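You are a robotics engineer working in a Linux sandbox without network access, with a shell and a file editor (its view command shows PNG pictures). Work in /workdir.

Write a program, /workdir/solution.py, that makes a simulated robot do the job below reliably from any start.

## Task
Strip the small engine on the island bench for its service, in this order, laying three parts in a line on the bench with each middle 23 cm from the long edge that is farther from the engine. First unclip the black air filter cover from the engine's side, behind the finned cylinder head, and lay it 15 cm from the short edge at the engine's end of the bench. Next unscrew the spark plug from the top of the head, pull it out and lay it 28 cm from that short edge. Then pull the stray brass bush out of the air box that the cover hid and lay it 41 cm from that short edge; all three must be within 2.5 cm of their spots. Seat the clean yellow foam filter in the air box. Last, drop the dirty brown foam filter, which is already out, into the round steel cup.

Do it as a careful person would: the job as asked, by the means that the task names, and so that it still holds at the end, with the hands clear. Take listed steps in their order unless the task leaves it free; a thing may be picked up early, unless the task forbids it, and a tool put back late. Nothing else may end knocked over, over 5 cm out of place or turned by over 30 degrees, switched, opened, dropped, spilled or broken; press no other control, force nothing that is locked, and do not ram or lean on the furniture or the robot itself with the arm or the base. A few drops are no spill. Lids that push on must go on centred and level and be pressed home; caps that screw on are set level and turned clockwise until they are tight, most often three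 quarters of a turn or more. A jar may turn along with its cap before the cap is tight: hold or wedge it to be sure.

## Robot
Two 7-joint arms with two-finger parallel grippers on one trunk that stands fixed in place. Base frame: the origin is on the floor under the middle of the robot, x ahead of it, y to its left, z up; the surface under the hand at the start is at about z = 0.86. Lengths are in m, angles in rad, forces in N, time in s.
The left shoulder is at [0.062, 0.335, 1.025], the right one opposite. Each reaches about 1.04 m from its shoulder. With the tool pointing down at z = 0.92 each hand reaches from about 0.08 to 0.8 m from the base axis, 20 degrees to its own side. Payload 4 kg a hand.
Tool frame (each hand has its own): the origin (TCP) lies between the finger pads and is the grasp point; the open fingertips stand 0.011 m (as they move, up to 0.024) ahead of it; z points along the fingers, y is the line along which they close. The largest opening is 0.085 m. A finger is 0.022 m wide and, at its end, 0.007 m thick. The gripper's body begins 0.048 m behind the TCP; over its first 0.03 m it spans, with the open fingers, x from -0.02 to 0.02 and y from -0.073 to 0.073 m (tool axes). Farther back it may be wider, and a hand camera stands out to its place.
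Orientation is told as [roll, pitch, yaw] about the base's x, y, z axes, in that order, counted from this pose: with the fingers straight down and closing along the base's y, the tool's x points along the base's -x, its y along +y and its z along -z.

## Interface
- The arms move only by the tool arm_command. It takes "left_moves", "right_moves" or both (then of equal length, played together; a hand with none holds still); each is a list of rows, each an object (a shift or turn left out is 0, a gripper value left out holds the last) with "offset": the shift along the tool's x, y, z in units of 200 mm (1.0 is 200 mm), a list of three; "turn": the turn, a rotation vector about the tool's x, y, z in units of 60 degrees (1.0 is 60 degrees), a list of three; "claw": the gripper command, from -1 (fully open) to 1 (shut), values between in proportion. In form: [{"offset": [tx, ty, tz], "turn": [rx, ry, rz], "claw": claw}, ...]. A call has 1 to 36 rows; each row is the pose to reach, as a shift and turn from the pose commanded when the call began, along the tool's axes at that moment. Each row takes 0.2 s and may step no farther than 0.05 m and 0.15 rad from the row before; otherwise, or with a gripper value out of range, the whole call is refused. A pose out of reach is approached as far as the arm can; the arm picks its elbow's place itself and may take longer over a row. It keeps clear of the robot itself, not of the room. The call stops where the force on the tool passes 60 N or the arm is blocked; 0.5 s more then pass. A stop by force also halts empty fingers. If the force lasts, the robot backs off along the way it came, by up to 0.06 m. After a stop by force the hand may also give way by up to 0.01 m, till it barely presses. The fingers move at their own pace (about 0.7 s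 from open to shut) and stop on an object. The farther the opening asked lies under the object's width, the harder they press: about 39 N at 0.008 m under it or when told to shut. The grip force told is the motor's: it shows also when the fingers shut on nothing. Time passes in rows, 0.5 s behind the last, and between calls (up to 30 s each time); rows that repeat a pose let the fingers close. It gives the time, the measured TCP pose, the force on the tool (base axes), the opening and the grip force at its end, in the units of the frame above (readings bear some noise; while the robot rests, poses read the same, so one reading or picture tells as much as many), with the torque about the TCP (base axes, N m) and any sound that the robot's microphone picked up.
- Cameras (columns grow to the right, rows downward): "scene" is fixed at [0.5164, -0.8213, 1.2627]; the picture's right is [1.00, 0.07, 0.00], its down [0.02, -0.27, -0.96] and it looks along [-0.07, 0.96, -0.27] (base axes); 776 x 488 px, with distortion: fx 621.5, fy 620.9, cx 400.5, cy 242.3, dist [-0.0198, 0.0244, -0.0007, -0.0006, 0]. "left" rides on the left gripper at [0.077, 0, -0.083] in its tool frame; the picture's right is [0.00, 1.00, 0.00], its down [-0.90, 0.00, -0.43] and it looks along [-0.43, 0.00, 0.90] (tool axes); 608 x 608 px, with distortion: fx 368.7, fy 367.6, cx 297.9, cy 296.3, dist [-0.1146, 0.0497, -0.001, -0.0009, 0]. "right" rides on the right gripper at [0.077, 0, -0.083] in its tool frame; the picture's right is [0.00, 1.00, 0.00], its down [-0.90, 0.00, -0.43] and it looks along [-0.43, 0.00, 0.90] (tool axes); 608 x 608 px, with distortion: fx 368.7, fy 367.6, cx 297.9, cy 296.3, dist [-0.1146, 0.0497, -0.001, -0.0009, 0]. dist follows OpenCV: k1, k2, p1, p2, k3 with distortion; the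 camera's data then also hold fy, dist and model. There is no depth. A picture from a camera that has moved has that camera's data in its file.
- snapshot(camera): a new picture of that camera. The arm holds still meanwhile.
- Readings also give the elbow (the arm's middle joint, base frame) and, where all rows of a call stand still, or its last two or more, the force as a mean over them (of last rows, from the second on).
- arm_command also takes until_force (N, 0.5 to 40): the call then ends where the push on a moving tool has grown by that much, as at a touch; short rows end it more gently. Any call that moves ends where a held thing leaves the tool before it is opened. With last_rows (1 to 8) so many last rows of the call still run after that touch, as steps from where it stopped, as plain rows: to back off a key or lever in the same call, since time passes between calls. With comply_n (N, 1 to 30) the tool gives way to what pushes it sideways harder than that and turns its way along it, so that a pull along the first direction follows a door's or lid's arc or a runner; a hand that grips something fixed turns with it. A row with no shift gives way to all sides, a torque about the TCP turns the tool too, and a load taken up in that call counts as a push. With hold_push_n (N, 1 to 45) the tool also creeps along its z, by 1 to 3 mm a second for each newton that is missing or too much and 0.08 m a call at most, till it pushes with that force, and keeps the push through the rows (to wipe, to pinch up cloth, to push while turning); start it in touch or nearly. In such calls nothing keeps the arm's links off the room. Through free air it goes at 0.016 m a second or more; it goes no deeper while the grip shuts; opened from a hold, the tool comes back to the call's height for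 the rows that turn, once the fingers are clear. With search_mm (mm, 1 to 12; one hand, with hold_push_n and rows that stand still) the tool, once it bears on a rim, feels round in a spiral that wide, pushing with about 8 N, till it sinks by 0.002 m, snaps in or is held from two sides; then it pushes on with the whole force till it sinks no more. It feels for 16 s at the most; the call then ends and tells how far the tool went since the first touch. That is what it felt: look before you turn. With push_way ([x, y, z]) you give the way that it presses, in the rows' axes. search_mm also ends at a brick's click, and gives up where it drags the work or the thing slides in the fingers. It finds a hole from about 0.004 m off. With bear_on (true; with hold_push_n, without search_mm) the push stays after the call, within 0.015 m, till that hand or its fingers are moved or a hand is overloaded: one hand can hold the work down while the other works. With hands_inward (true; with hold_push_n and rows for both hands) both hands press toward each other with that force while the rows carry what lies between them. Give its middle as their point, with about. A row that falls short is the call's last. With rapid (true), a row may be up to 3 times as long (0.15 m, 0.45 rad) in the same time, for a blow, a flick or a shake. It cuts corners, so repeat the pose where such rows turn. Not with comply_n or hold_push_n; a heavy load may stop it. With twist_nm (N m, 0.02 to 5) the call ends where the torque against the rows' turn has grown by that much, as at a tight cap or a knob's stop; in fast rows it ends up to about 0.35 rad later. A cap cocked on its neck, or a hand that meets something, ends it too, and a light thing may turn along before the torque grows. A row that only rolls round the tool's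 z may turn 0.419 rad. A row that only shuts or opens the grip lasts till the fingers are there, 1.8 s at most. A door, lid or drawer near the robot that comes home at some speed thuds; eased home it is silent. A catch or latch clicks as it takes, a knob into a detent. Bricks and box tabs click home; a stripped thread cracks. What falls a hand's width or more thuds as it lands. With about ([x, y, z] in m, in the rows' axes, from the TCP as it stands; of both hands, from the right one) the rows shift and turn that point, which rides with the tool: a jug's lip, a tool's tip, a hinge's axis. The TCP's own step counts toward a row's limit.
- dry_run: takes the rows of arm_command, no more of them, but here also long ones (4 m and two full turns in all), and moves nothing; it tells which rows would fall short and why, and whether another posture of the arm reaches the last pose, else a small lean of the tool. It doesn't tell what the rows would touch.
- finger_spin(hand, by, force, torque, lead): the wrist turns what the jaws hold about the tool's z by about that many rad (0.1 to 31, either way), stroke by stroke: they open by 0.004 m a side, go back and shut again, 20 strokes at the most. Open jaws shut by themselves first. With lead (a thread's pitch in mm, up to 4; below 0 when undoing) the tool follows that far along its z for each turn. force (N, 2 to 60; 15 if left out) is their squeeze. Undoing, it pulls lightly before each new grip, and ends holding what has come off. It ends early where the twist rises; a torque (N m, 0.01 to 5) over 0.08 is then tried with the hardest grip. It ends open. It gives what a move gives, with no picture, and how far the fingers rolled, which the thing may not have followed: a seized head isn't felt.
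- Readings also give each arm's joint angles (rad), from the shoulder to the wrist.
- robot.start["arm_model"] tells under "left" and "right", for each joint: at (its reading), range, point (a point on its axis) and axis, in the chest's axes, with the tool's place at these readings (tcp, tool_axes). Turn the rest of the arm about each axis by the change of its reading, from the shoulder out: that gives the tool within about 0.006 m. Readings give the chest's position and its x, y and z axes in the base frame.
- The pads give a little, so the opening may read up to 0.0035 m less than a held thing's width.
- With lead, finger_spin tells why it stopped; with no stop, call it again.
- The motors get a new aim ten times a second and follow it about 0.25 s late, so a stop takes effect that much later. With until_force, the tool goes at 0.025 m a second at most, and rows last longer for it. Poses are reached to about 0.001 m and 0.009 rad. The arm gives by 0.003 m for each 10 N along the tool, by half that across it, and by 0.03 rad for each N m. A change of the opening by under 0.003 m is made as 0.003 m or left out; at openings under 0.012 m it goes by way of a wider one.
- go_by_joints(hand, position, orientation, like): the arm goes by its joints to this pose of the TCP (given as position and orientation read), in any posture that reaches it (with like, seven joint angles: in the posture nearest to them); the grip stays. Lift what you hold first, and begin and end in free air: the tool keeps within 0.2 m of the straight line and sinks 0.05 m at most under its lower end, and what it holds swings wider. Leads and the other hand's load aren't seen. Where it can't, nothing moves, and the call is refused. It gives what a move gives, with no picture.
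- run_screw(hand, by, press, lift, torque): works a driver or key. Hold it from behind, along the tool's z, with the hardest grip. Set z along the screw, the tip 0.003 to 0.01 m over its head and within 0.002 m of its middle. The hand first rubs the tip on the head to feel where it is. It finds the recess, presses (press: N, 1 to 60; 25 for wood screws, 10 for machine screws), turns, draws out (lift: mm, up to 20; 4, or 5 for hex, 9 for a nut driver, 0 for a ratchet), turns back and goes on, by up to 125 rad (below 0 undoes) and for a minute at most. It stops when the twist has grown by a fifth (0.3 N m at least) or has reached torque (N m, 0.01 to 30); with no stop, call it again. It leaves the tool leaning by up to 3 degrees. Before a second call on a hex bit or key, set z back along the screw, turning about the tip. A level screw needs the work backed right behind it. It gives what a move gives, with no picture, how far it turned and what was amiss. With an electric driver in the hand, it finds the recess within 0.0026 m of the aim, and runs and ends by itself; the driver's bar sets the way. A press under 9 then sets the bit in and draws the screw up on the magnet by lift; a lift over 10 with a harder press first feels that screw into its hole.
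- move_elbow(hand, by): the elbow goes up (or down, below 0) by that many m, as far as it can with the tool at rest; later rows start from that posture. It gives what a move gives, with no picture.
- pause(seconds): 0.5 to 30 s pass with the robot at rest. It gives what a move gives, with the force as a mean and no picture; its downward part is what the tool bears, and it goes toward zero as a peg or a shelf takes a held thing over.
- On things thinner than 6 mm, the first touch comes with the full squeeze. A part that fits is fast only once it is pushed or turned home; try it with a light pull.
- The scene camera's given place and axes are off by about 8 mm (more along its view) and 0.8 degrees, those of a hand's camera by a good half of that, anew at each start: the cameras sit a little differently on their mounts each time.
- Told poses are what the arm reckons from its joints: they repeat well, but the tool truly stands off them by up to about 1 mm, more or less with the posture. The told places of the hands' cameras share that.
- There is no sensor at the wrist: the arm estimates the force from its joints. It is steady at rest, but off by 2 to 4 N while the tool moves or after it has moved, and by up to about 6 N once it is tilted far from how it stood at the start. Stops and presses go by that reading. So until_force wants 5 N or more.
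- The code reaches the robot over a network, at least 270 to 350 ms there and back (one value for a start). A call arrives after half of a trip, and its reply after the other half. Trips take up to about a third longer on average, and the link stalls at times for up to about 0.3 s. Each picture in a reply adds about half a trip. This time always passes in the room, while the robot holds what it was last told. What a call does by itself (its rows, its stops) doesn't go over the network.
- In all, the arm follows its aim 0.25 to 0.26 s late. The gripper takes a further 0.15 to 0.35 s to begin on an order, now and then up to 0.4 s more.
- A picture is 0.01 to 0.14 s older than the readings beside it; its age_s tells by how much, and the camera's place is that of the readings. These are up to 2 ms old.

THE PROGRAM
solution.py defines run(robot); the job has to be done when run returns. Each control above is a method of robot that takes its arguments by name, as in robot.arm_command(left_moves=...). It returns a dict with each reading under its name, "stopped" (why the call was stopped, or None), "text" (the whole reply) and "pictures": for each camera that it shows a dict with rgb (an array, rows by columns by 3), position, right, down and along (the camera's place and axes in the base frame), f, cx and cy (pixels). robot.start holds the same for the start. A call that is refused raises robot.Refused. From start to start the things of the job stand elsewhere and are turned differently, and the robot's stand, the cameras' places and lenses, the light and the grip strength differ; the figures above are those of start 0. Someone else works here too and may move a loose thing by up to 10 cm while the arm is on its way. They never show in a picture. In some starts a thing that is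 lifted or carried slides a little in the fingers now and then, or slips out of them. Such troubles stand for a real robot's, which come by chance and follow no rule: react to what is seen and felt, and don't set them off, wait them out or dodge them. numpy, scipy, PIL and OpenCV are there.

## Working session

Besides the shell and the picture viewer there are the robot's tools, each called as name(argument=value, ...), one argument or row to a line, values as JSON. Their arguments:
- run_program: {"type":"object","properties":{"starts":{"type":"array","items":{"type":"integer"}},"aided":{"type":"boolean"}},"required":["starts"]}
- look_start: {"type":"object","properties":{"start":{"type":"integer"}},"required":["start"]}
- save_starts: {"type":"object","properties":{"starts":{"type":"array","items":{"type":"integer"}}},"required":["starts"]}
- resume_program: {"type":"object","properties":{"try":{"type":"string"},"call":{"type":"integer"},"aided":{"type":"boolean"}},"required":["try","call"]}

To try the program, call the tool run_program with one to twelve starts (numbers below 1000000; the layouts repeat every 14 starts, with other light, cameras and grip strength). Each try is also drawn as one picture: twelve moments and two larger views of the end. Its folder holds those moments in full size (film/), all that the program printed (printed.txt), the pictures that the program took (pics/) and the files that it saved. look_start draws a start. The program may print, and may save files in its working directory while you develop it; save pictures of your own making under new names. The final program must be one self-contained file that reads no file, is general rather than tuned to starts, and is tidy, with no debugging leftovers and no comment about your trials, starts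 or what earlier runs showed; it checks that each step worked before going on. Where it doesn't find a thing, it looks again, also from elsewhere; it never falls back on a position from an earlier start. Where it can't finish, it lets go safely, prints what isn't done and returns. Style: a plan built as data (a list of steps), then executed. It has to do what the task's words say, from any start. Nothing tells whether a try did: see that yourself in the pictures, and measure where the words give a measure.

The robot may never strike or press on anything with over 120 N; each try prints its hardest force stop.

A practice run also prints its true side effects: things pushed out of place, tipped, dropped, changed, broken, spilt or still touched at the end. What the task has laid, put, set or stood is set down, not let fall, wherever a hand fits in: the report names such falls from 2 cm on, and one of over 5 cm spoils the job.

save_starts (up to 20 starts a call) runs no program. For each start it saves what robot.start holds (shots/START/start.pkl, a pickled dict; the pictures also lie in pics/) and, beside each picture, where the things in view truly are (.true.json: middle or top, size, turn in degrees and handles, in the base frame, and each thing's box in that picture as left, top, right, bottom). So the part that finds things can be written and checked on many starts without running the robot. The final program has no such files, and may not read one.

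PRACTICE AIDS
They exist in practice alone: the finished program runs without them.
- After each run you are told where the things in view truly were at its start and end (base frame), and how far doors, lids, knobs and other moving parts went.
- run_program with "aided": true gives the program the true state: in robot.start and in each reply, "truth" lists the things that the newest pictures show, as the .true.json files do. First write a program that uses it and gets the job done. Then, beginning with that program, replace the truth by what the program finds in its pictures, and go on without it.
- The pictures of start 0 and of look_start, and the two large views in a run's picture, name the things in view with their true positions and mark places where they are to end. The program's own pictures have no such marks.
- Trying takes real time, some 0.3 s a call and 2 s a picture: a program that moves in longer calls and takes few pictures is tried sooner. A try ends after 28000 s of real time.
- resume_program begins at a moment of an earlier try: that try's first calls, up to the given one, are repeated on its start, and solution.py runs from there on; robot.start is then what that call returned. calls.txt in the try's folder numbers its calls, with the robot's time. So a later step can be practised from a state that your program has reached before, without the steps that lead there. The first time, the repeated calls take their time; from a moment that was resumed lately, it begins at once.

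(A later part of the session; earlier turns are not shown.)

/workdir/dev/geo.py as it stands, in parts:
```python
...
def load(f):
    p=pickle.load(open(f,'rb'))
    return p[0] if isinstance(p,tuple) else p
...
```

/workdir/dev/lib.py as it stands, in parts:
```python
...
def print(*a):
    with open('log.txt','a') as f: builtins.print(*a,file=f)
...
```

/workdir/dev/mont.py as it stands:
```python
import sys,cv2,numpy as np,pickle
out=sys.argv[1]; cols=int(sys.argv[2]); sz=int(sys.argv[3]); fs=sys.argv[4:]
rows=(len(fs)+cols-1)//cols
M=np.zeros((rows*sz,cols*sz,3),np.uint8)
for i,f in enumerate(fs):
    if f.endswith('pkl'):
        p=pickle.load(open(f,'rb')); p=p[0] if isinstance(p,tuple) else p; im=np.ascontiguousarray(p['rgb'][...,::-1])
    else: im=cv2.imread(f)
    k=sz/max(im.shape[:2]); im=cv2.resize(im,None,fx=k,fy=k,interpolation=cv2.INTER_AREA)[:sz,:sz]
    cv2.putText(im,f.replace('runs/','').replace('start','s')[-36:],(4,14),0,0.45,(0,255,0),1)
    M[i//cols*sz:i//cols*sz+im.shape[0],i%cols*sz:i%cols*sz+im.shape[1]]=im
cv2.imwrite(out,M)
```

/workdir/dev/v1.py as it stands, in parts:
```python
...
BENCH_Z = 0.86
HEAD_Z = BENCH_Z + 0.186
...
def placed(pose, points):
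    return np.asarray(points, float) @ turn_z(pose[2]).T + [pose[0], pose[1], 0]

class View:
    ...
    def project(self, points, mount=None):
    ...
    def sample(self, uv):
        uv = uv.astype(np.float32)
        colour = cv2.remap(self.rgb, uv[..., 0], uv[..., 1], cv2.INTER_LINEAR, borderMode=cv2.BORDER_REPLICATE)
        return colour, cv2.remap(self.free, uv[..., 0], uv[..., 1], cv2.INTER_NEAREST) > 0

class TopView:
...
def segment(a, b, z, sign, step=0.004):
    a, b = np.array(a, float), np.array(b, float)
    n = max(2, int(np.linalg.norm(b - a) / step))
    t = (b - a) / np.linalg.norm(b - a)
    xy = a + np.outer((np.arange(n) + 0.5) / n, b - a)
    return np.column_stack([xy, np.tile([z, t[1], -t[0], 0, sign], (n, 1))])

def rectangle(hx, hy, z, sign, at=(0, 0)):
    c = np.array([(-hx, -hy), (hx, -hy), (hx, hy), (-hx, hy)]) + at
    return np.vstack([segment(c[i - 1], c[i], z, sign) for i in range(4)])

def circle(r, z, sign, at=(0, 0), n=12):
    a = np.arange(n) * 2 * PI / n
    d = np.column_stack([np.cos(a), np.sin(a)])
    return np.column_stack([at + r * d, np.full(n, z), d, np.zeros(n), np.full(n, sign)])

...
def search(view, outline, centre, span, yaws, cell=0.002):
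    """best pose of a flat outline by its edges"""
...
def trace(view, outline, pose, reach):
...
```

View /workdir/z.png

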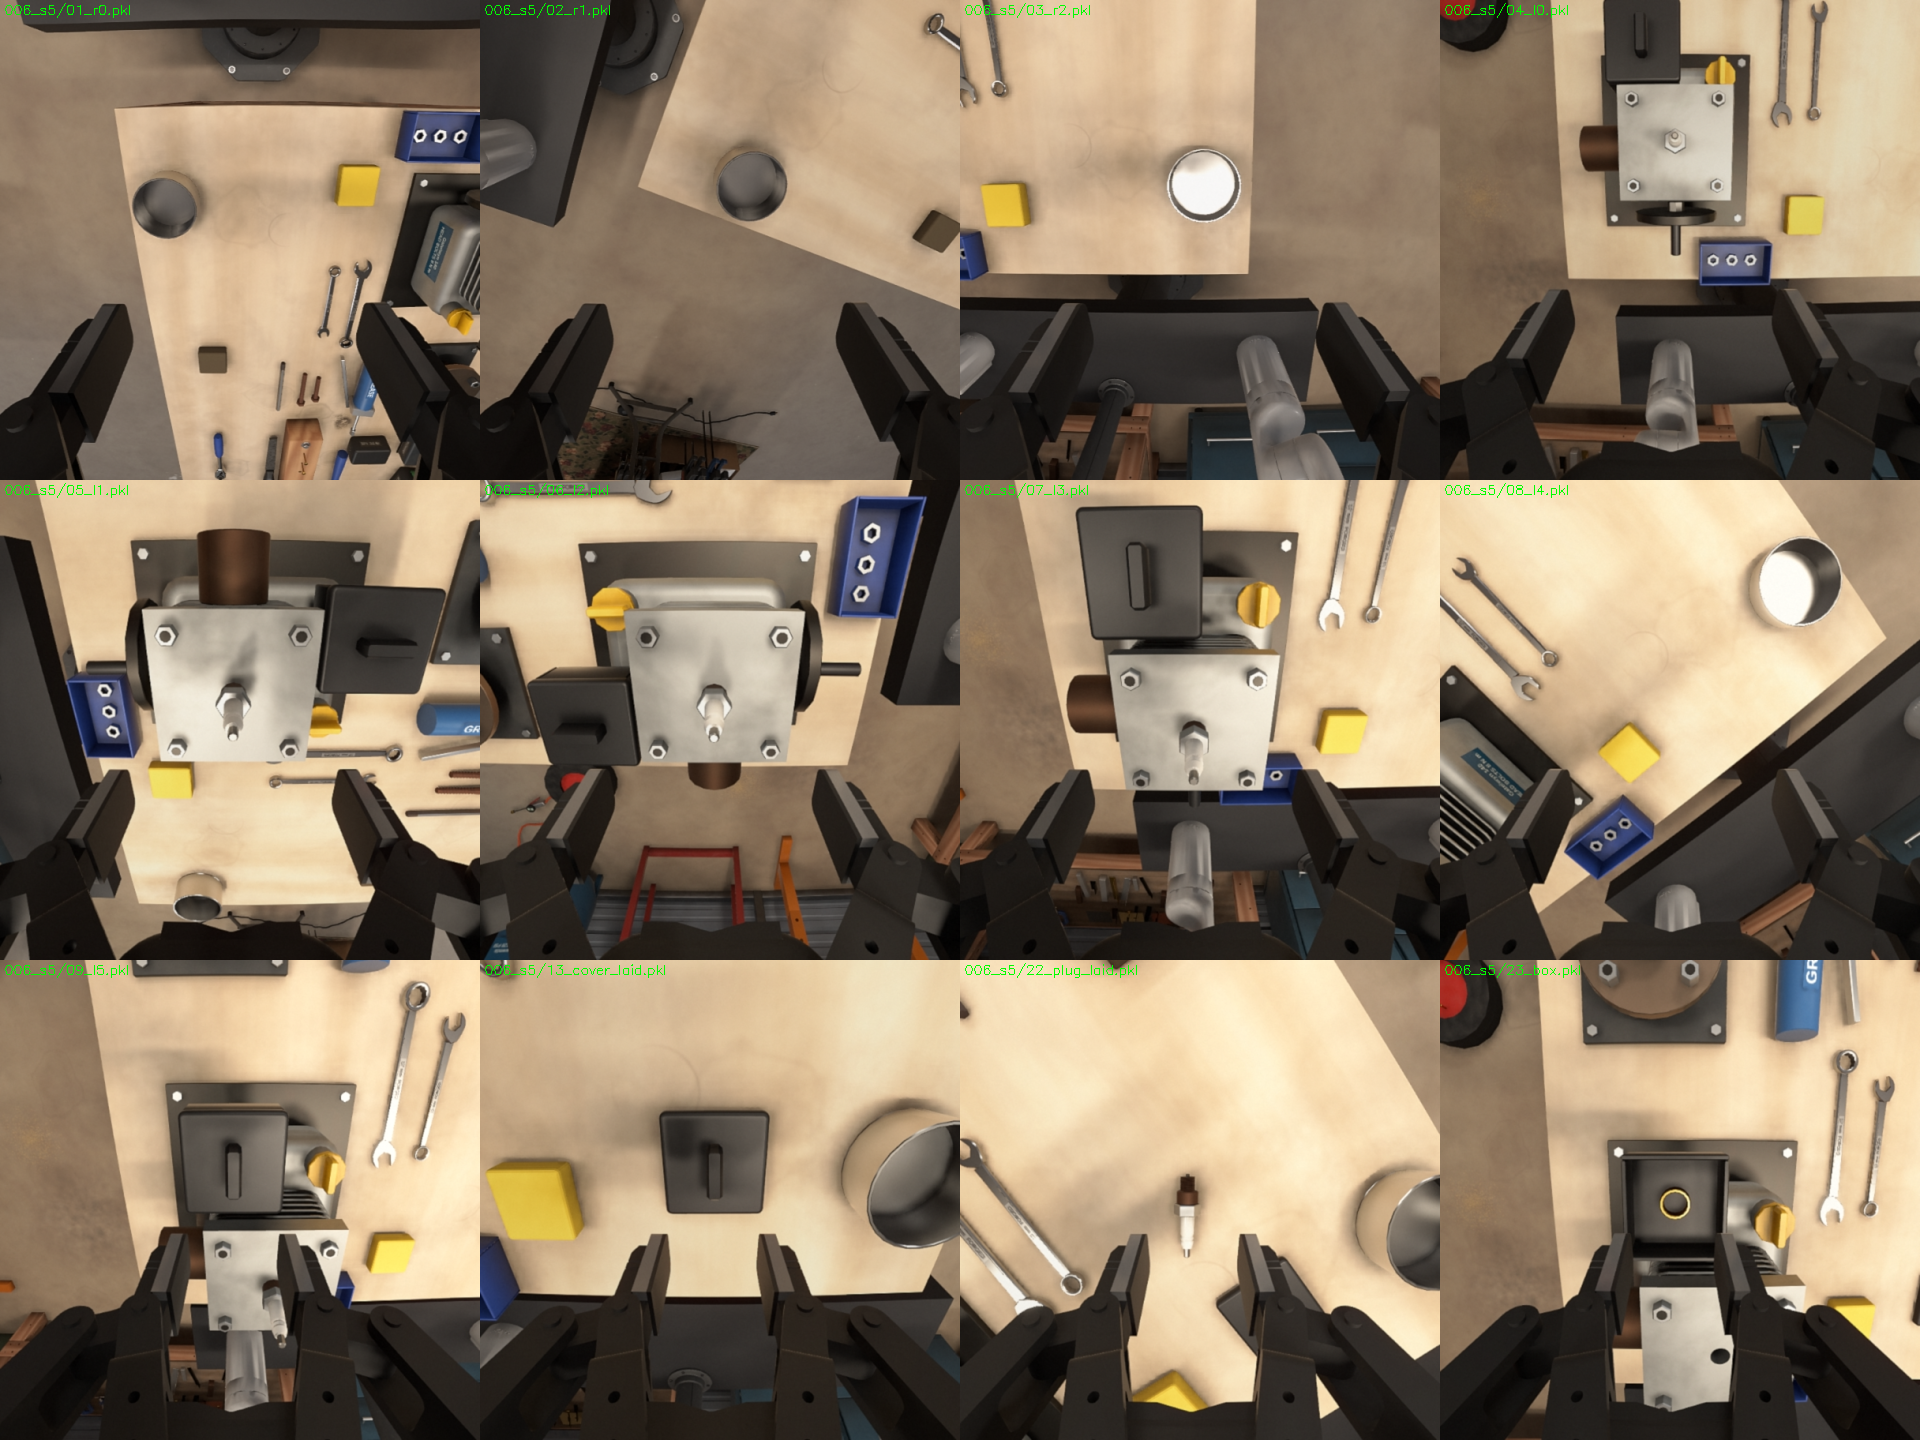

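```bash
cd /workdir; cat > dev/t2.py <<'EOF'
import sys,glob,pickle; sys.path.insert(0,'dev')
from v1 import *
import time
def T(t,n): return [x for x in t if x['name']==n][0]
runs=sorted(glob.glob('runs/00[56]_*'))
HEADO=rectangle(0.06,0.06,HEAD_Z,0)
BOLTS=np.vstack([circle(0.00355, HEAD_Z + 0.010, -1, (x, y), 16) for x in (-0.044, 0.044) for y in (-0.044, 0.044)])
CORNER = np.vstack([segment((0, 0.40), (0, 0.005), BENCH_Z, 1, 0.008), segment((0.005, 0), (0.45, 0), BENCH_Z, 1, 0.008)])
PRI=np.r_[[0.005]*3,[0.009]*3]
for r in runs:
    M={'left':np.zeros(6),'right':np.zeros(6)}; V={}
    for tag in ('l0','l1','l2','l3','l4','r0','r1','r2'):
        p,t=pickle.load(open(glob.glob(f'{r}/*_{tag}.pkl')[0],'rb')); V[tag]=View(p,M[p['cam']],p['gap'])
        if tag=='l0': pl=np.array([*T(t,'sooty spark plug')['centre'][:2],0])
    co=pl+[-0.22,-0.6,0]
    t0=time.time(); s,e=search(V['l0'],HEADO,(0.5,0.32),0.22,np.arange(-0.3,0.31,0.06)); print(r,round(s,2),np.round(e-pl,4),end=' ')
    s,c=search(V['r2'],CORNER,(0.25,-0.28),0.2,np.arange(-0.3,0.31,0.02),0.004); print(round(s,2),np.round(c-co,4),round(time.time()-t0,2))
    S=[]
    for k in ('l0','l1','l2','l3'):
        s,q=search(V[k],HEADO,e,0.03,e[2]+np.array([-0.03,0,0.03]),0.002); S.append([V[k],0,q]); print('  ',round(s,2),np.round((q-pl)*1000).astype(int),end='')
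    for k in ('l4','r0','r1','r2'):
        s,q=search(V[k],CORNER,c,0.04,c[2]+np.arange(-0.06,0.061,0.015),0.004); S.append([V[k],1,q]); print('  ',round(s,2),np.round((q-co)*1000).astype(int),end='')
    print(round(time.time()-t0,2))
    x=np.r_[np.zeros(12),e,c]
    for it,reach in enumerate((8,4,3,2)):
        O=[HEADO if it==0 else np.vstack([HEADO,BOLTS]),CORNER]
        Ms=[trace(v,O[k],q if it==0 else x[12+3*k:15+3*k],reach) for v,k,q in S]
        def res(y):
            out=[y[:6]/PRI*2,y[6:12]/PRI*2]
            for (v,k,q),(ok,uv,n) in zip(S,Ms):
                m=y[:6] if v.pic['cam']=='left' else y[6:12]
                out.append(((v.project(placed(y[12+3*k:15+3*k],O[k][ok,:3]),m)-uv)*n).sum(1))
            return np.concatenate(out)
        s=least_squares(res,x,loss='soft_l1' if it==0 else 'cauchy',f_scale=0.7,x_scale=0.001); x=s.x; M['left'][:]=x[:6]; M['right'][:]=x[6:12]
    print('   mount',np.round(x[:12]*1000,1),'ERR',np.round((x[12:15]-pl)*1000,1),np.round((x[15:]-co)*1000,1),'med res',np.round(np.median(np.abs(s.fun)),2),len(s.fun),round(time.time()-t0,2))
EOF
python3 dev/t2.py
```

```text
runs/005_start1 0.57 [0.01  0.004 0.   ] 0.52 [ 0.    -0.002  0.   ] 0.28
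   0.57 [10  4  0]   0.61 [-2  8  0]   0.55 [  4 -10   0]   0.66 [8 4 0]   0.58 [  8  -6 -15]   0.75 [-8 -6 15]   0.52 [-8  2 15]   0.54 [ 4 -2 15]0.37
   mount [ 5.5  6.   7.8  6.7  6.6  2.   6.4 -1.9 13.  11.1 10.4  3.5] ERR [ 1.4 -0.6 -4.5] [ 0.4  1.2 -4.5] med res 0.18 1066 0.62
runs/005_start2 0.73 [0.004 0.    0.   ] 0.58 [0.002 0.004 0.   ] 0.29
   0.73 [4 0 0]   0.44 [ -4   4 -30]   0.49 [-2 -2  0]   0.61 [ 4 -2  0]   0.55 [  6   4 -15]   0.71 [-6 -4  0]   0.5 [-6  4  0]   0.59 [  2   4 -15]0.38
   mount [ -2.8   3.6  -3.2   6.8  -8.2   5.5  -1.1   0.2   8.9   6.6 -10.5   1.6] ERR [-1.   0.9  2. ] [0.8 0.5 2.8] med res 0.18 1065 0.61
runs/005_start3 0.55 [0. 0. 0.] 0.69 [ 0.002 -0.002  0.   ] 0.29
   0.55 [0 0 0]   0.56 [-2  2  0]   0.56 [-4  0  0]   0.66 [0 0 0]   0.53 [ -2   2 -15]   0.71 [-2  6  0]   0.63 [6 2 0]   0.69 [ 2 -2  0]0.37
   mount [-0.9  2.4 -1.1 -1.9 -0.5  4.6 -0.9  3.3 -3.7 -3.6  8.6 -2.2] ERR [-1.7 -0.1 -2.3] [-1.1  0.1 -4.3] med res 0.15 1060 0.59
runs/005_start4 0.64 [ 0.002 -0.006  0.   ] 0.61 [-0.002 -0.     0.   ] 0.29
   0.64 [ 2 -6  0]   0.59 [4 2 0]   0.55 [-4 -4  0]   0.69 [ 2 -4  0]   0.52 [ -2  -4 -15]   0.6 [-2 -4  0]   0.43 [ -2   4 -15]   0.61 [-2  0  0]0.37
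   mount [-3.5  2.   3.1  0.6  0.7 -9.   1.6  3.9  2.5 -5.5 -0.1 -0.3] ERR [ 0.1 -1.3 -4. ] [ 0.5  0.5 -1.8] med res 0.23 1058 0.61
runs/006_start10 0.65 [ 0.    -0.006  0.   ] 0.64 [0.002 0.008 0.   ] 0.29
   0.65 [ 0 -6  0]   0.57 [2 2 0]   0.59 [-6  0  0]   0.65 [ 0 -4  0]   0.52 [-2 -8  0]   0.73 [ 6 -4  0]   0.58 [-2 -4  0]   0.64 [2 8 0]0.37
   mount [ -2.6  -0.1   0.5   7.2   7.7   2.1   1.8   5.8  -6.5 -10.2 -12.6  -3.3] ERR [-1.5 -0.3  2.7] [-0.   0.1  1. ] med res 0.16 1072 0.61
runs/006_start13 0.64 [0.    0.006 0.   ] 0.64 [-0.002 -0.     0.   ] 0.29
   0.64 [0 6 0]   0.58 [-4  2  0]   0.55 [4 0 0]   0.67 [0 6 0]   0.54 [ -2   4 -15]   0.72 [2 0 0]   0.56 [  2   0 -15]   0.64 [-2  0  0]0.37
   mount [ 3.2  1.9  7.1 -6.8 -4.4  7.1 -0.2 -2.2  0.3 -2.5  1.1 -2.3] ERR [ 1.   1.1 -0.9] [ 0.9  1.2 -2.7] med res 0.17 1060 0.62
runs/006_start5 0.73 [ 0.    -0.002  0.   ] 0.59 [-0.006 -0.008  0.   ] 0.28
   0.73 [ 0 -2  0]   0.53 [-2 -2  0]   0.6 [0 0 0]   0.65 [0 0 0]   0.44 [  2   0 -15]   0.57 [-2  0  0]   0.48 [2 0 0]   0.59 [-6 -8  0]0.37
   mount [ 1.7 -1.8 -2.9  8.2  2.9  0.1 -0.5 -1.7 14.4 -2.6  9.9 -2.5] ERR [-0.2 -1.9  0.3] [1.2 0.3 1.2] med res 0.2 1046 0.61
runs/006_start6 0.52 [-0.004  0.     0.   ] 0.7 [-0.002  0.002  0.   ] 0.29
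   0.52 [-4  0  0]   0.4 [-4 -2  0]   0.38 [2 6 0]   0.46 [-10  -2   0]   0.52 [-2 -2  0]   0.73 [ -2   2 -15]   0.64 [ 2 -2  0]   0.7 [-2  2  0]0.38
   mount [  0.5  -3.4  13.   -1.9 -10.4  -0.1   4.4  -0.7  -0.6   0.1   3.    9. ] ERR [-0.4 -1.6  0.6] [0.8 0.3 1.4] med res 0.17 1052 0.66
runs/006_start7 0.65 [0.002 0.01  0.   ] 0.63 [-0.002 -0.     0.   ] 0.28
   0.65 [ 2 10  0]   0.6 [-6  2  0]   0.52 [10  0  0]   0.66 [ 2 10  0]   0.56 [10  8  0]   0.73 [-2  0  0]   0.56 [-2  0  0]   0.63 [-2  0  0]0.36
   mount [  4.   -1.8   3.3   9.1 -19.4  -7.5   2.8  -3.5   4.4   6.7   4.1  -1. ] ERR [ 2.2  0.8 -0.3] [1.4 0.8 1.2] med res 0.19 1050 0.65
runs/006_start9 0.6 [-0.002 -0.006  0.   ] 0.52 [ 0.     0.006 -0.02 ] 0.28
   0.6 [-2 -6  0]   0.53 [ 2 -4  0]   0.6 [-2  2  0]   0.62 [-2 -2  0]   0.57 [ 0  2 -5]   0.71 [ 4  2 -5]   0.47 [-4 -2 10]   0.52 [  0   6 -20]0.37
   mount [ 0.5 -3.5 -3.6  5.3  9.3 -0.2  3.4  0.1 -1.  -0.2  2.3  1. ] ERR [ 0.6 -1.3 -3.7] [ 0.6  0.7 -1.4] med res 0.14 1067 0.65
```

```bash
cd /workdir; fs=""; for s in 005_start2 005_start4 006_start6 006_start10; do for t in 'box' 'bush_laid' 'plug_laid' 'foam0' 'dirty0' 'cup0'; do fs="$fs $(ls runs/$s/*_$t.pkl | head -1)"; done; done; python3 dev/mont.py z.png 6 330 $fs
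```

```text
(no output)
```

View /workdir/z.png

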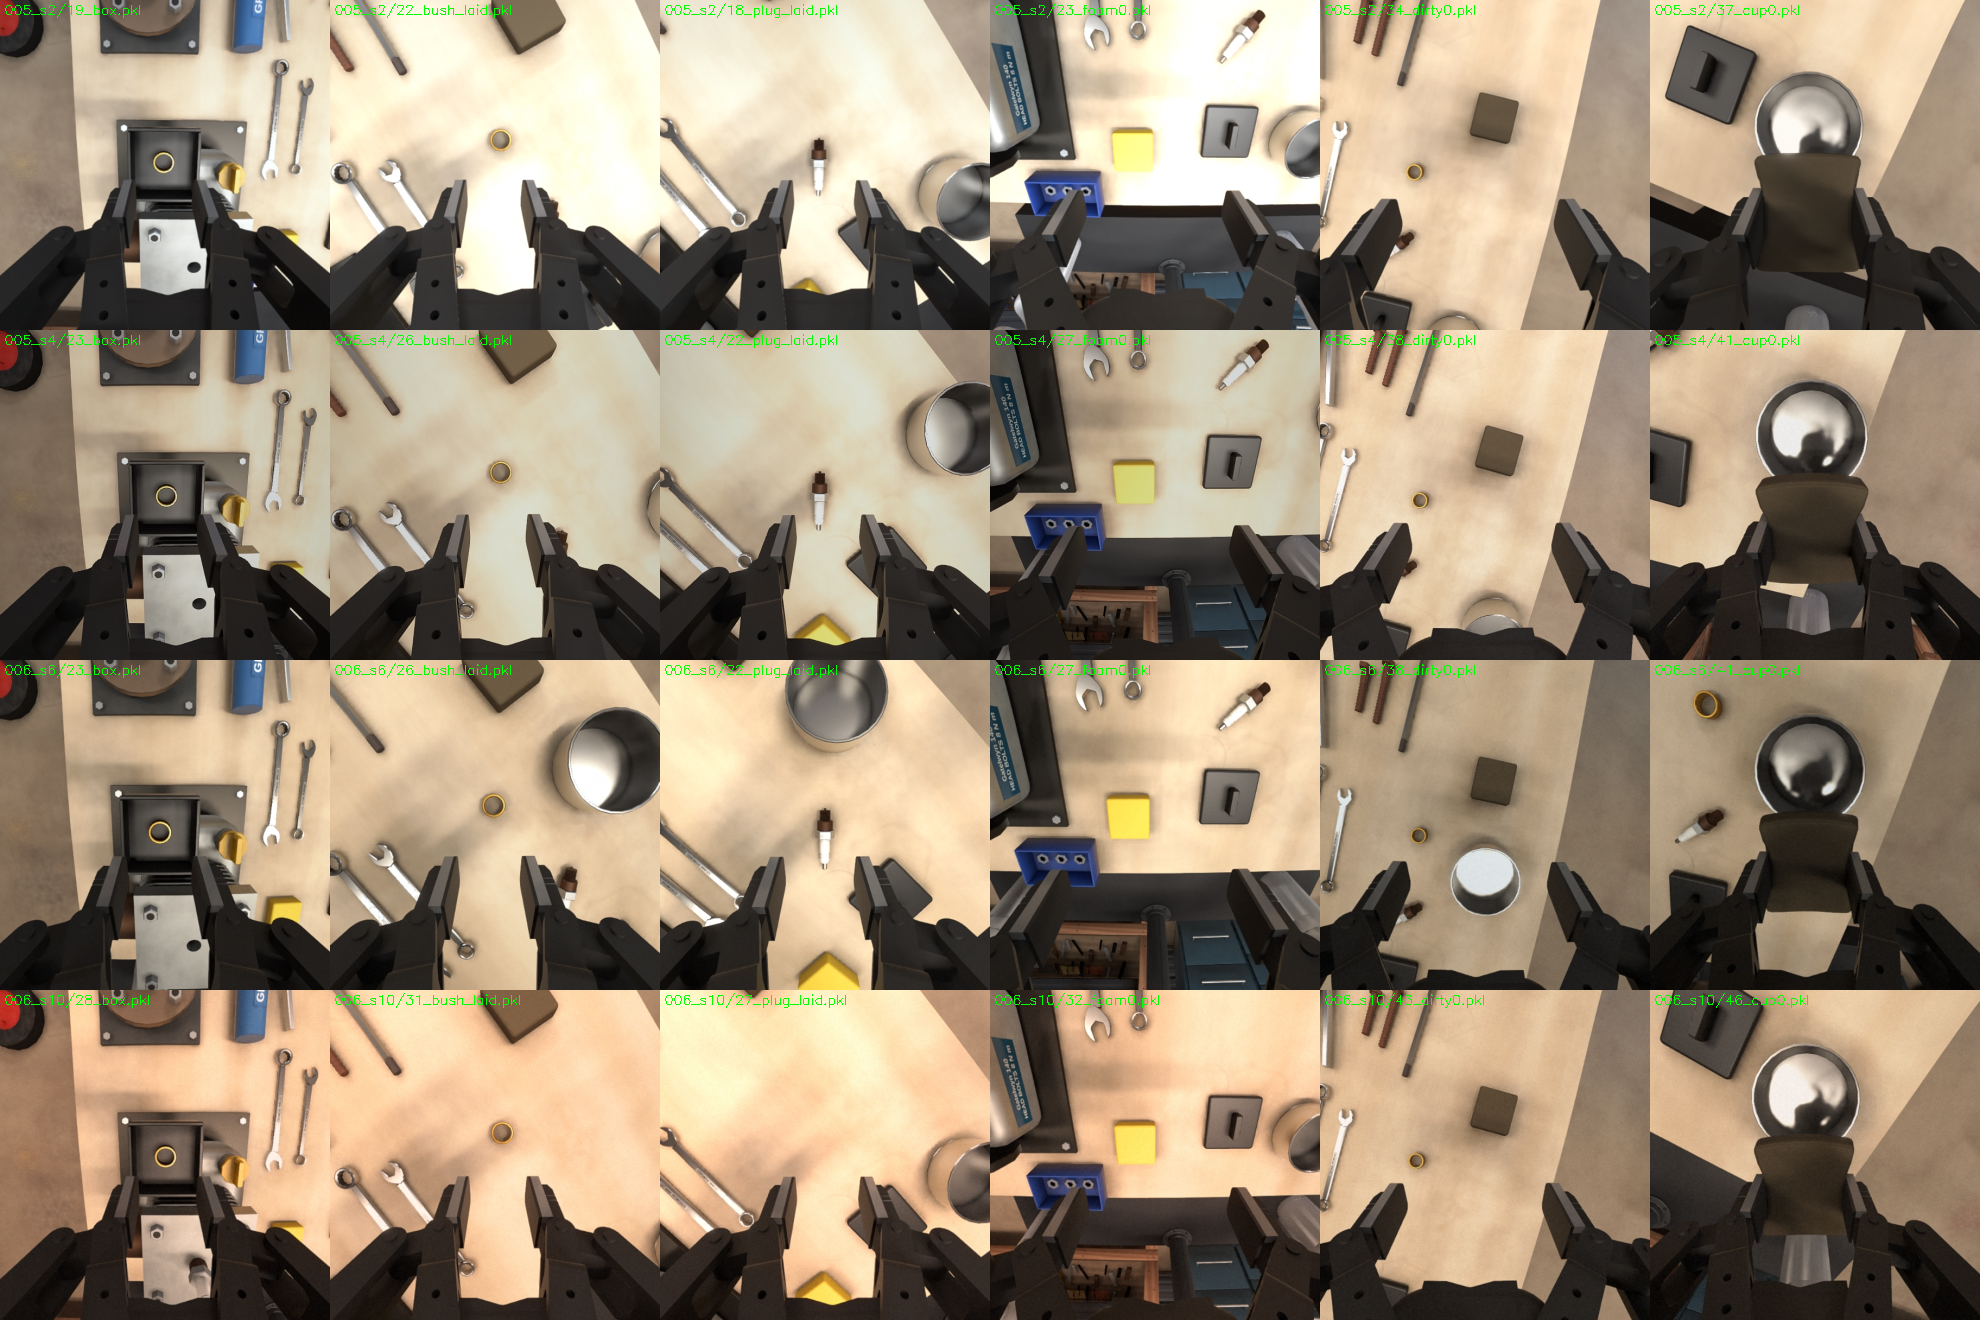

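```bash
cd /workdir; fs=""; for s in 005_start2 006_start6 006_start10; do for t in 'cover_up' 'plug_up' 'bush_up' 'foam_grip' 'foam_over' 'foam_rel' 'foam_done' 'cup1' 'cup2' 'cup3' ; do fs="$fs $(ls runs/$s/*_$t.pkl | tail -1)"; done; done; python3 dev/mont.py z.png 5 380 $fs
cat > dev/cal.py <<'EOF'
import sys,glob,pickle; sys.path.insert(0,'dev')
from v1 import *
def T(t,n):
    l=[x for x in t if x['name']==n]; return l[0] if l else None
runs=sorted(glob.glob('runs/00[56]_*'))
HEADO=rectangle(0.06,0.06,HEAD_Z,0)
BOLTS=np.vstack([circle(0.00355, HEAD_Z + 0.010, -1, (x, y), 16) for x in (-0.044, 0.044) for y in (-0.044, 0.044)])
CORNER = np.vstack([segment((0, 0.40), (0, 0.005), BENCH_Z, 1, 0.008), segment((0.005, 0), (0.45, 0), BENCH_Z, 1, 0.008)])
PRI=np.r_[[0.005]*3,[0.009]*3]
out={}
for r in runs:
    M={'left':np.zeros(6),'right':np.zeros(6)}; V={}
    for tag in ('l0','l1','l2','l3','l4','r0','r1','r2'):
        p,t=pickle.load(open(glob.glob(f'{r}/*_{tag}.pkl')[0],'rb')); V[tag]=View(p,M[p['cam']],p['gap'])
        if tag=='l0': pl=np.array([*T(t,'sooty spark plug')['centre'][:2],0])
    e=pl; c=pl+[-0.22,-0.6,0]
    S=[]
    for k in ('l0','l1','l2','l3'):
        s,q=search(V[k],HEADO,e,0.03,e[2]+np.array([-0.03,0,0.03]),0.002); S.append([V[k],0,q])
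    for k in ('l4','r0','r1','r2'):
        s,q=search(V[k],CORNER,c,0.04,c[2]+np.arange(-0.06,0.061,0.015),0.004); S.append([V[k],1,q])
    x=np.r_[np.zeros(12),e,c]
    for it,reach in enumerate((8,4,3,2)):
        O=[HEADO if it==0 else np.vstack([HEADO,BOLTS]),CORNER]
        Ms=[trace(v,O[k],q if it==0 else x[12+3*k:15+3*k],reach) for v,k,q in S]
        def res(y):
            out=[y[:6]/PRI*2,y[6:12]/PRI*2]
            for (v,k,q),(ok,uv,n) in zip(S,Ms):
                m=y[:6] if v.pic['cam']=='left' else y[6:12]
                out.append(((v.project(placed(y[12+3*k:15+3*k],O[k][ok,:3]),m)-uv)*n).sum(1))
            return np.concatenate(out)
        s=least_squares(res,x,loss='soft_l1' if it==0 else 'cauchy',f_scale=0.7,x_scale=0.001); x=s.x; M['left'][:]=x[:6]; M['right'][:]=x[6:12]
    out[r]=dict(M=M,engine=x[12:15],bench=x[15:])
pickle.dump(out,open('dev/cal.pkl','wb'))
EOF
python3 dev/cal.py
cat > dev/t3.py <<'EOF'
import sys,glob,pickle; sys.path.insert(0,'dev')
from v1 import *
C=pickle.load(open('dev/cal.pkl','rb'))
def T(t,n):
    l=[x for x in t if x['name']==n]; return l[0] if l else None
stats={}
for r,c in C.items():
    for f in sorted(glob.glob(r+'/*.pkl')):
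        p,t=pickle.load(open(f,'rb'))
        if p['cam']=='scene': continue
        v=View(p,c['M'][p['cam']],p['gap'])
        g=placed(c['bench'],[[x,y,0.86] for x in np.arange(0.02,0.7,0.01) for y in np.arange(0.02,0.45,0.01)])
        col,seen=v.sample(v.project(g)[None]); col=col[seen]
        if len(col)<100: continue
        b=np.percentile(col,65,axis=0)
        stats.setdefault('bench',[]).append(np.r_[b,b])
        for n,pts in (('new foam air filter',[[0,0,0.012]]),('dirty foam air filter',[[0,0,0.012]]),('air filter cover',[[0.02,0.025,-0.002]]),('bronze bush',[[0.012,0,0.006],[-0.012,0,0.006],[0,0.012,0.006],[0,-0.012,0.006]]),('oil filler cap',[[0,0.01,0.004]])):
            o=T(t,n)
            if not o or np.linalg.norm(np.array(o['centre'])-p['tcp'])<0.08: continue
            col,seen=v.sample(v.project(np.array(o['centre'])+np.array(pts))[None])
            if seen.all():
                m=col[0].mean(0); stats.setdefault(n,[]).append(np.r_[m,b])
for n,s in stats.items():
    s=np.array(s); m=s[:,:3]; b=s[:,3:]; q=m/b
    print(n,len(s))
    for name,a in (('rgb',m),('rel',q),('G/R,B/G raw',np.c_[m[:,1]/m[:,0],m[:,2]/m[:,1]]),('G/R,B/G rel',np.c_[q[:,1]/q[:,0],q[:,2]/q[:,1]])):
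        print('  ',name,*[np.round(np.percentile(a,k,axis=0),2) for k in (2,10,50,90,98)])
EOF
python3 dev/t3.py
```

```text
bench 431
   rgb [188.33 163.02 131.55] [207.   180.01 145.97] [235.57 207.5  167.96] [254.48 238.34 211.  ] [254.98 254.3  230.44]
   rel [1. 1. 1.] [1. 1. 1.] [1. 1. 1.] [1. 1. 1.] [1. 1. 1.]
   G/R,B/G raw [0.82 0.78] [0.83 0.79] [0.88 0.82] [0.97 0.9 ] [1.   0.93]
   G/R,B/G rel [1. 1.] [1. 1.] [1. 1.] [1. 1.] [1. 1.]
new foam air filter 88
   rgb [211.9  179.27  54.65] [224.22 198.12  67.93] [252.57 226.28  92.31] [255.   254.12 128.94] [255.   255.   143.97]
   rel [0.99 0.97 0.38] [1.   0.99 0.42] [1.01 1.03 0.51] [1.08 1.09 0.6 ] [1.12 1.11 0.67]
   G/R,B/G raw [0.81 0.3 ] [0.84 0.33] [0.92 0.41] [1.   0.52] [1.   0.58]
   G/R,B/G rel [0.96 0.38] [0.97 0.4 ] [1.   0.49] [1.05 0.59] [1.09 0.65]
dirty foam air filter 58
   rgb [73.67 62.55 46.49] [84.07 69.33 51.52] [104.15  84.92  62.88] [118.93  99.55  73.41] [132.29 109.83  91.39]
   rel [0.35 0.34 0.31] [0.4  0.38 0.35] [0.46 0.43 0.39] [0.5  0.45 0.4 ] [0.53 0.46 0.41]
   G/R,B/G raw [0.75 0.71] [0.78 0.72] [0.83 0.74] [0.85 0.78] [0.92 0.84]
   G/R,B/G rel [0.87 0.85] [0.89 0.88] [0.94 0.9 ] [0.97 0.93] [0.98 0.93]
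air filter cover 95
   rgb [42.13 38.76 35.23] [51.33 47.08 45.12] [83.53 78.9  72.56] [116.63 110.62 105.3 ] [146.71 143.36 138.56]
   rel [0.18 0.19 0.22] [0.21 0.21 0.25] [0.36 0.38 0.43] [0.48 0.52 0.59] [0.59 0.58 0.66]
   G/R,B/G raw [0.84 0.89] [0.88 0.9 ] [0.93 0.93] [1.01 1.02] [1.05 1.07]
   G/R,B/G rel [0.98 1.04] [0.99 1.1 ] [1.05 1.14] [1.08 1.17] [1.1  1.19]
oil filler cap 150
   rgb [88.85 59.8  10.44] [108.06  76.92  17.2 ] [142.19 103.92  47.86] [205.93 154.99  73.05] [224.4  166.65  79.29]
   rel [0.36 0.3  0.07] [0.45 0.35 0.1 ] [0.6  0.49 0.27] [0.86 0.72 0.39] [0.96 0.79 0.43]
   G/R,B/G raw [0.62 0.16] [0.65 0.21] [0.74 0.43] [0.82 0.58] [0.84 0.71]
   G/R,B/G rel [0.73 0.2 ] [0.76 0.26] [0.82 0.5 ] [0.87 0.69] [0.9  0.84]
bronze bush 92
   rgb [69.24 47.13 20.37] [75.96 54.77 22.68] [97.71 72.51 36.76] [183.27 149.76  90.72] [202.68 170.86 111.1 ]
   rel [0.3  0.24 0.13] [0.34 0.27 0.14] [0.4  0.32 0.2 ] [0.81 0.74 0.53] [0.89 0.85 0.67]
   G/R,B/G raw [0.66 0.39] [0.67 0.44] [0.74 0.5 ] [0.85 0.63] [0.92 0.73]
   G/R,B/G rel [0.76 0.5 ] [0.78 0.53] [0.83 0.63] [0.96 0.77] [0.98 0.85]
```

View /workdir/z.png

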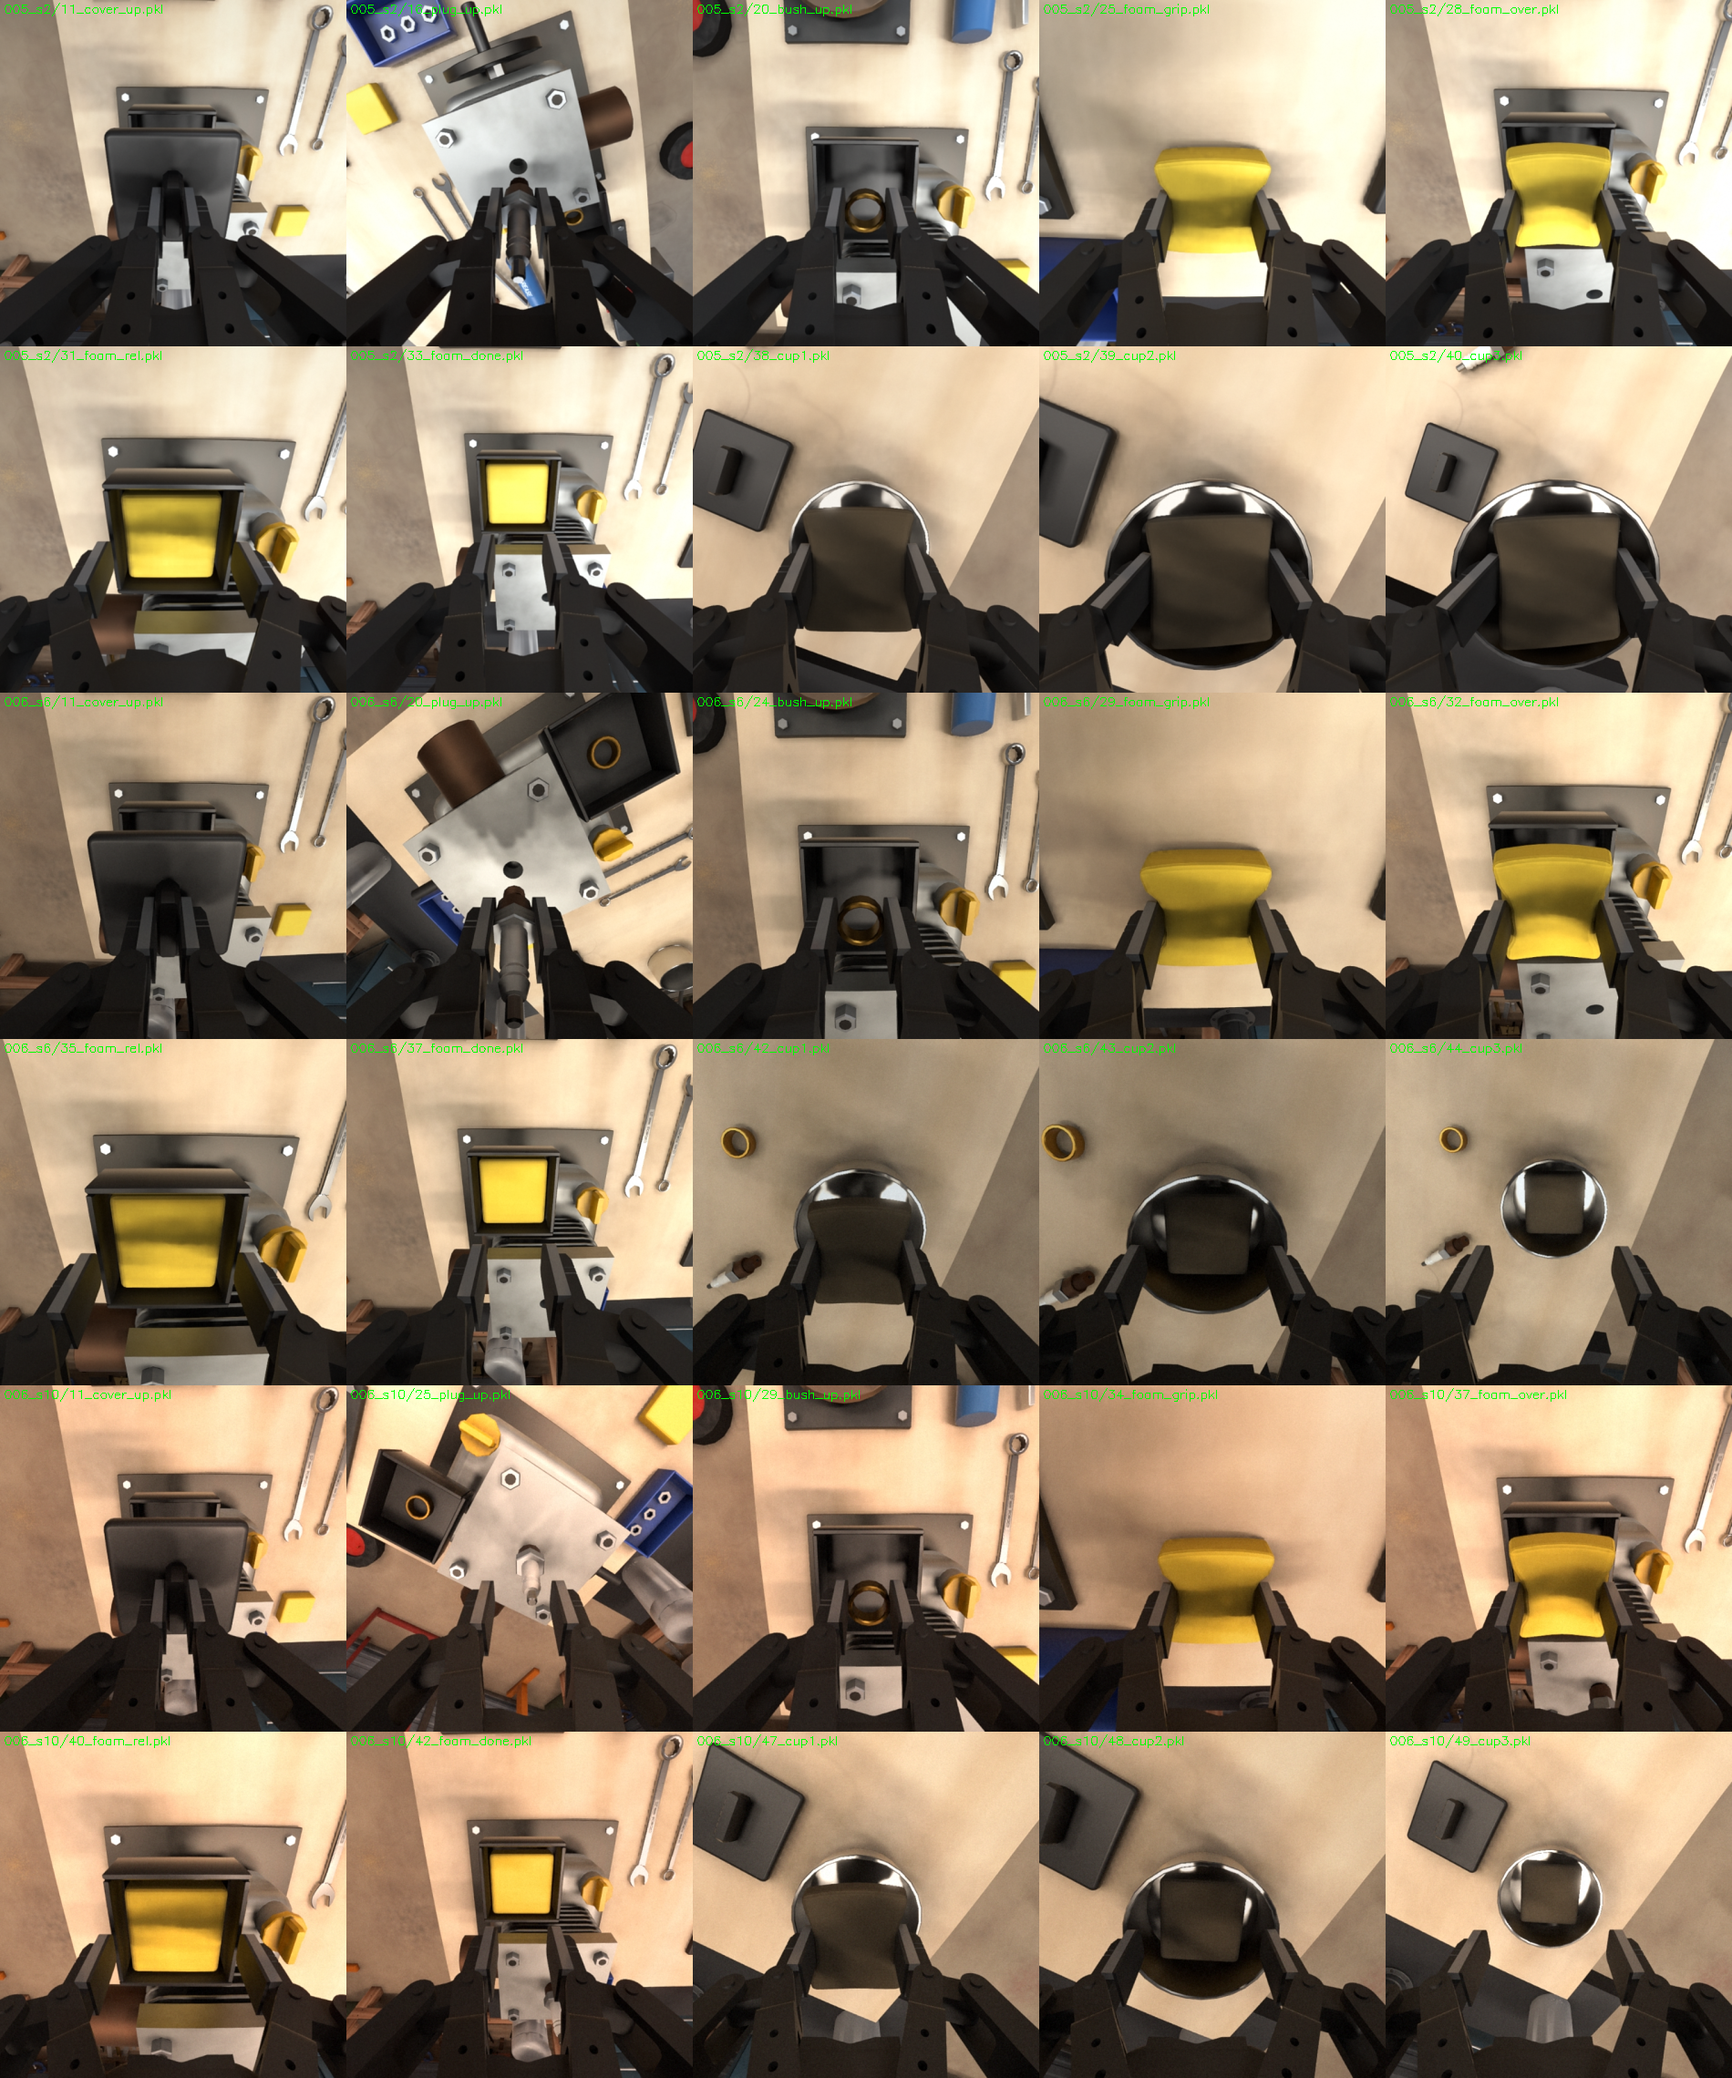

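```bash
cd /workdir; cat > dev/t4.py <<'EOF'
import sys,glob,pickle; sys.path.insert(0,'dev')
from v1 import *
C=pickle.load(open('dev/cal.pkl','rb'))
def T(t,n):
    l=[x for x in t if x['name']==n]; return l[0] if l else None
rows=[]
for r in list(C)[:10:2]:
    c=C[r]; ims=[]
    for tag,n,half,z in (('plug_laid','sooty spark plug',0.05,0.869),('bush_laid','bronze bush',0.05,0.872),('cup0','steel parts cup',0.0625,0.91),('cup3','steel parts cup',0.0625,0.91),('cover_laid','air filter cover',0.0625,0.8735)):
        p,t=pickle.load(open(glob.glob(f'{r}/*_{tag}.pkl')[0],'rb'))
        v=View(p,c['M'][p['cam']],p['gap']); o=T(t,n)
        if not o: ims.append(np.zeros((400,400,3),np.uint8)); continue
        print(r,o)
        tv=TopView(v,o['centre'],half,z,half/200); im=tv.rgb[:400,:400].astype(np.uint8)
        if tag=='plug_laid':
            im=cv2.warpAffine(im,cv2.getRotationMatrix2D((200,200),-math.degrees(math.atan2(p['R'][1,2],p['R'][0,2])),1),(400,400))
        im=np.ascontiguousarray(im)
        k=int(round(0.01/(half/200)))
        for i in range(200%k,400,k): im[i,:6]=(255,0,0); im[:6,i]=(255,0,0); im[i,199:202]=(0,255,0); im[199:202,i]=(0,255,0)
        ims.append(im)
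    rows.append(np.hstack(ims))
cv2.imwrite('z.png',np.vstack(rows)[...,::-1])
EOF
python3 dev/t4.py | cut -c1-200 | head -12
```

```text
runs/005_start1 {'name': 'sooty spark plug', 'centre': [0.534, 0.002, 0.87], 'size': [0.024, 0.021, 0.065], 'yaw': 54.0, 'tilt': 90, 'foot_top_z': [0.855, 0.886]}
runs/005_start1 {'name': 'bronze bush', 'centre': [0.661, -0.001, 0.866], 'size': [0.026, 0.025, 0.012], 'yaw': 151.0, 'tilt': 0, 'foot_top_z': [0.86, 0.872]}
runs/005_start1 {'name': 'steel parts cup', 'centre': [0.659, -0.179, 0.885], 'size': [0.1, 0.1, 0.05], 'yaw': 75.0, 'tilt': 0, 'foot_top_z': [0.86, 0.91]}
runs/005_start1 {'name': 'steel parts cup', 'centre': [0.659, -0.181, 0.978], 'size': [0.1, 0.1, 0.05], 'yaw': 75.0, 'tilt': 1, 'foot_top_z': [0.952, 1.005]}
runs/005_start1 {'name': 'air filter cover', 'centre': [0.4, 0.0, 0.876], 'size': [0.086, 0.082, 0.032], 'yaw': 0.0, 'tilt': 0, 'foot_top_z': [0.86, 0.891]}
runs/005_start3 {'name': 'sooty spark plug', 'centre': [0.484, -0.094, 0.87], 'size': [0.024, 0.021, 0.065], 'yaw': -134.0, 'tilt': 90, 'foot_top_z': [0.855, 0.886]}
runs/005_start3 {'name': 'bronze bush', 'centre': [0.61, -0.1, 0.866], 'size': [0.026, 0.025, 0.012], 'yaw': 141.0, 'tilt': 0, 'foot_top_z': [0.86, 0.872]}
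runs/005_start3 {'name': 'steel parts cup', 'centre': [0.378, -0.23, 0.885], 'size': [0.1, 0.1, 0.05], 'yaw': -115.0, 'tilt': 0, 'foot_top_z': [0.86, 0.91]}
runs/005_start3 {'name': 'steel parts cup', 'centre': [0.378, -0.23, 0.976], 'size': [0.1, 0.1, 0.05], 'yaw': -115.0, 'tilt': 2, 'foot_top_z': [0.949, 1.003]}
runs/005_start3 {'name': 'air filter cover', 'centre': [0.35, -0.1, 0.876], 'size': [0.086, 0.082, 0.032], 'yaw': 0.0, 'tilt': 0, 'foot_top_z': [0.86, 0.891]}
runs/006_start10 {'name': 'sooty spark plug', 'centre': [0.42, 0.32, 1.068], 'size': [0.024, 0.021, 0.065], 'yaw': 44.0, 'tilt': 0, 'foot_top_z': [1.036, 1.101]}
runs/006_start10 {'name': 'bronze bush', 'centre': [0.609, -0.05, 0.866], 'size': [0.026, 0.025, 0.012], 'yaw': 145.0, 'tilt': 0, 'foot_top_z': [0.86, 0.872]}
```

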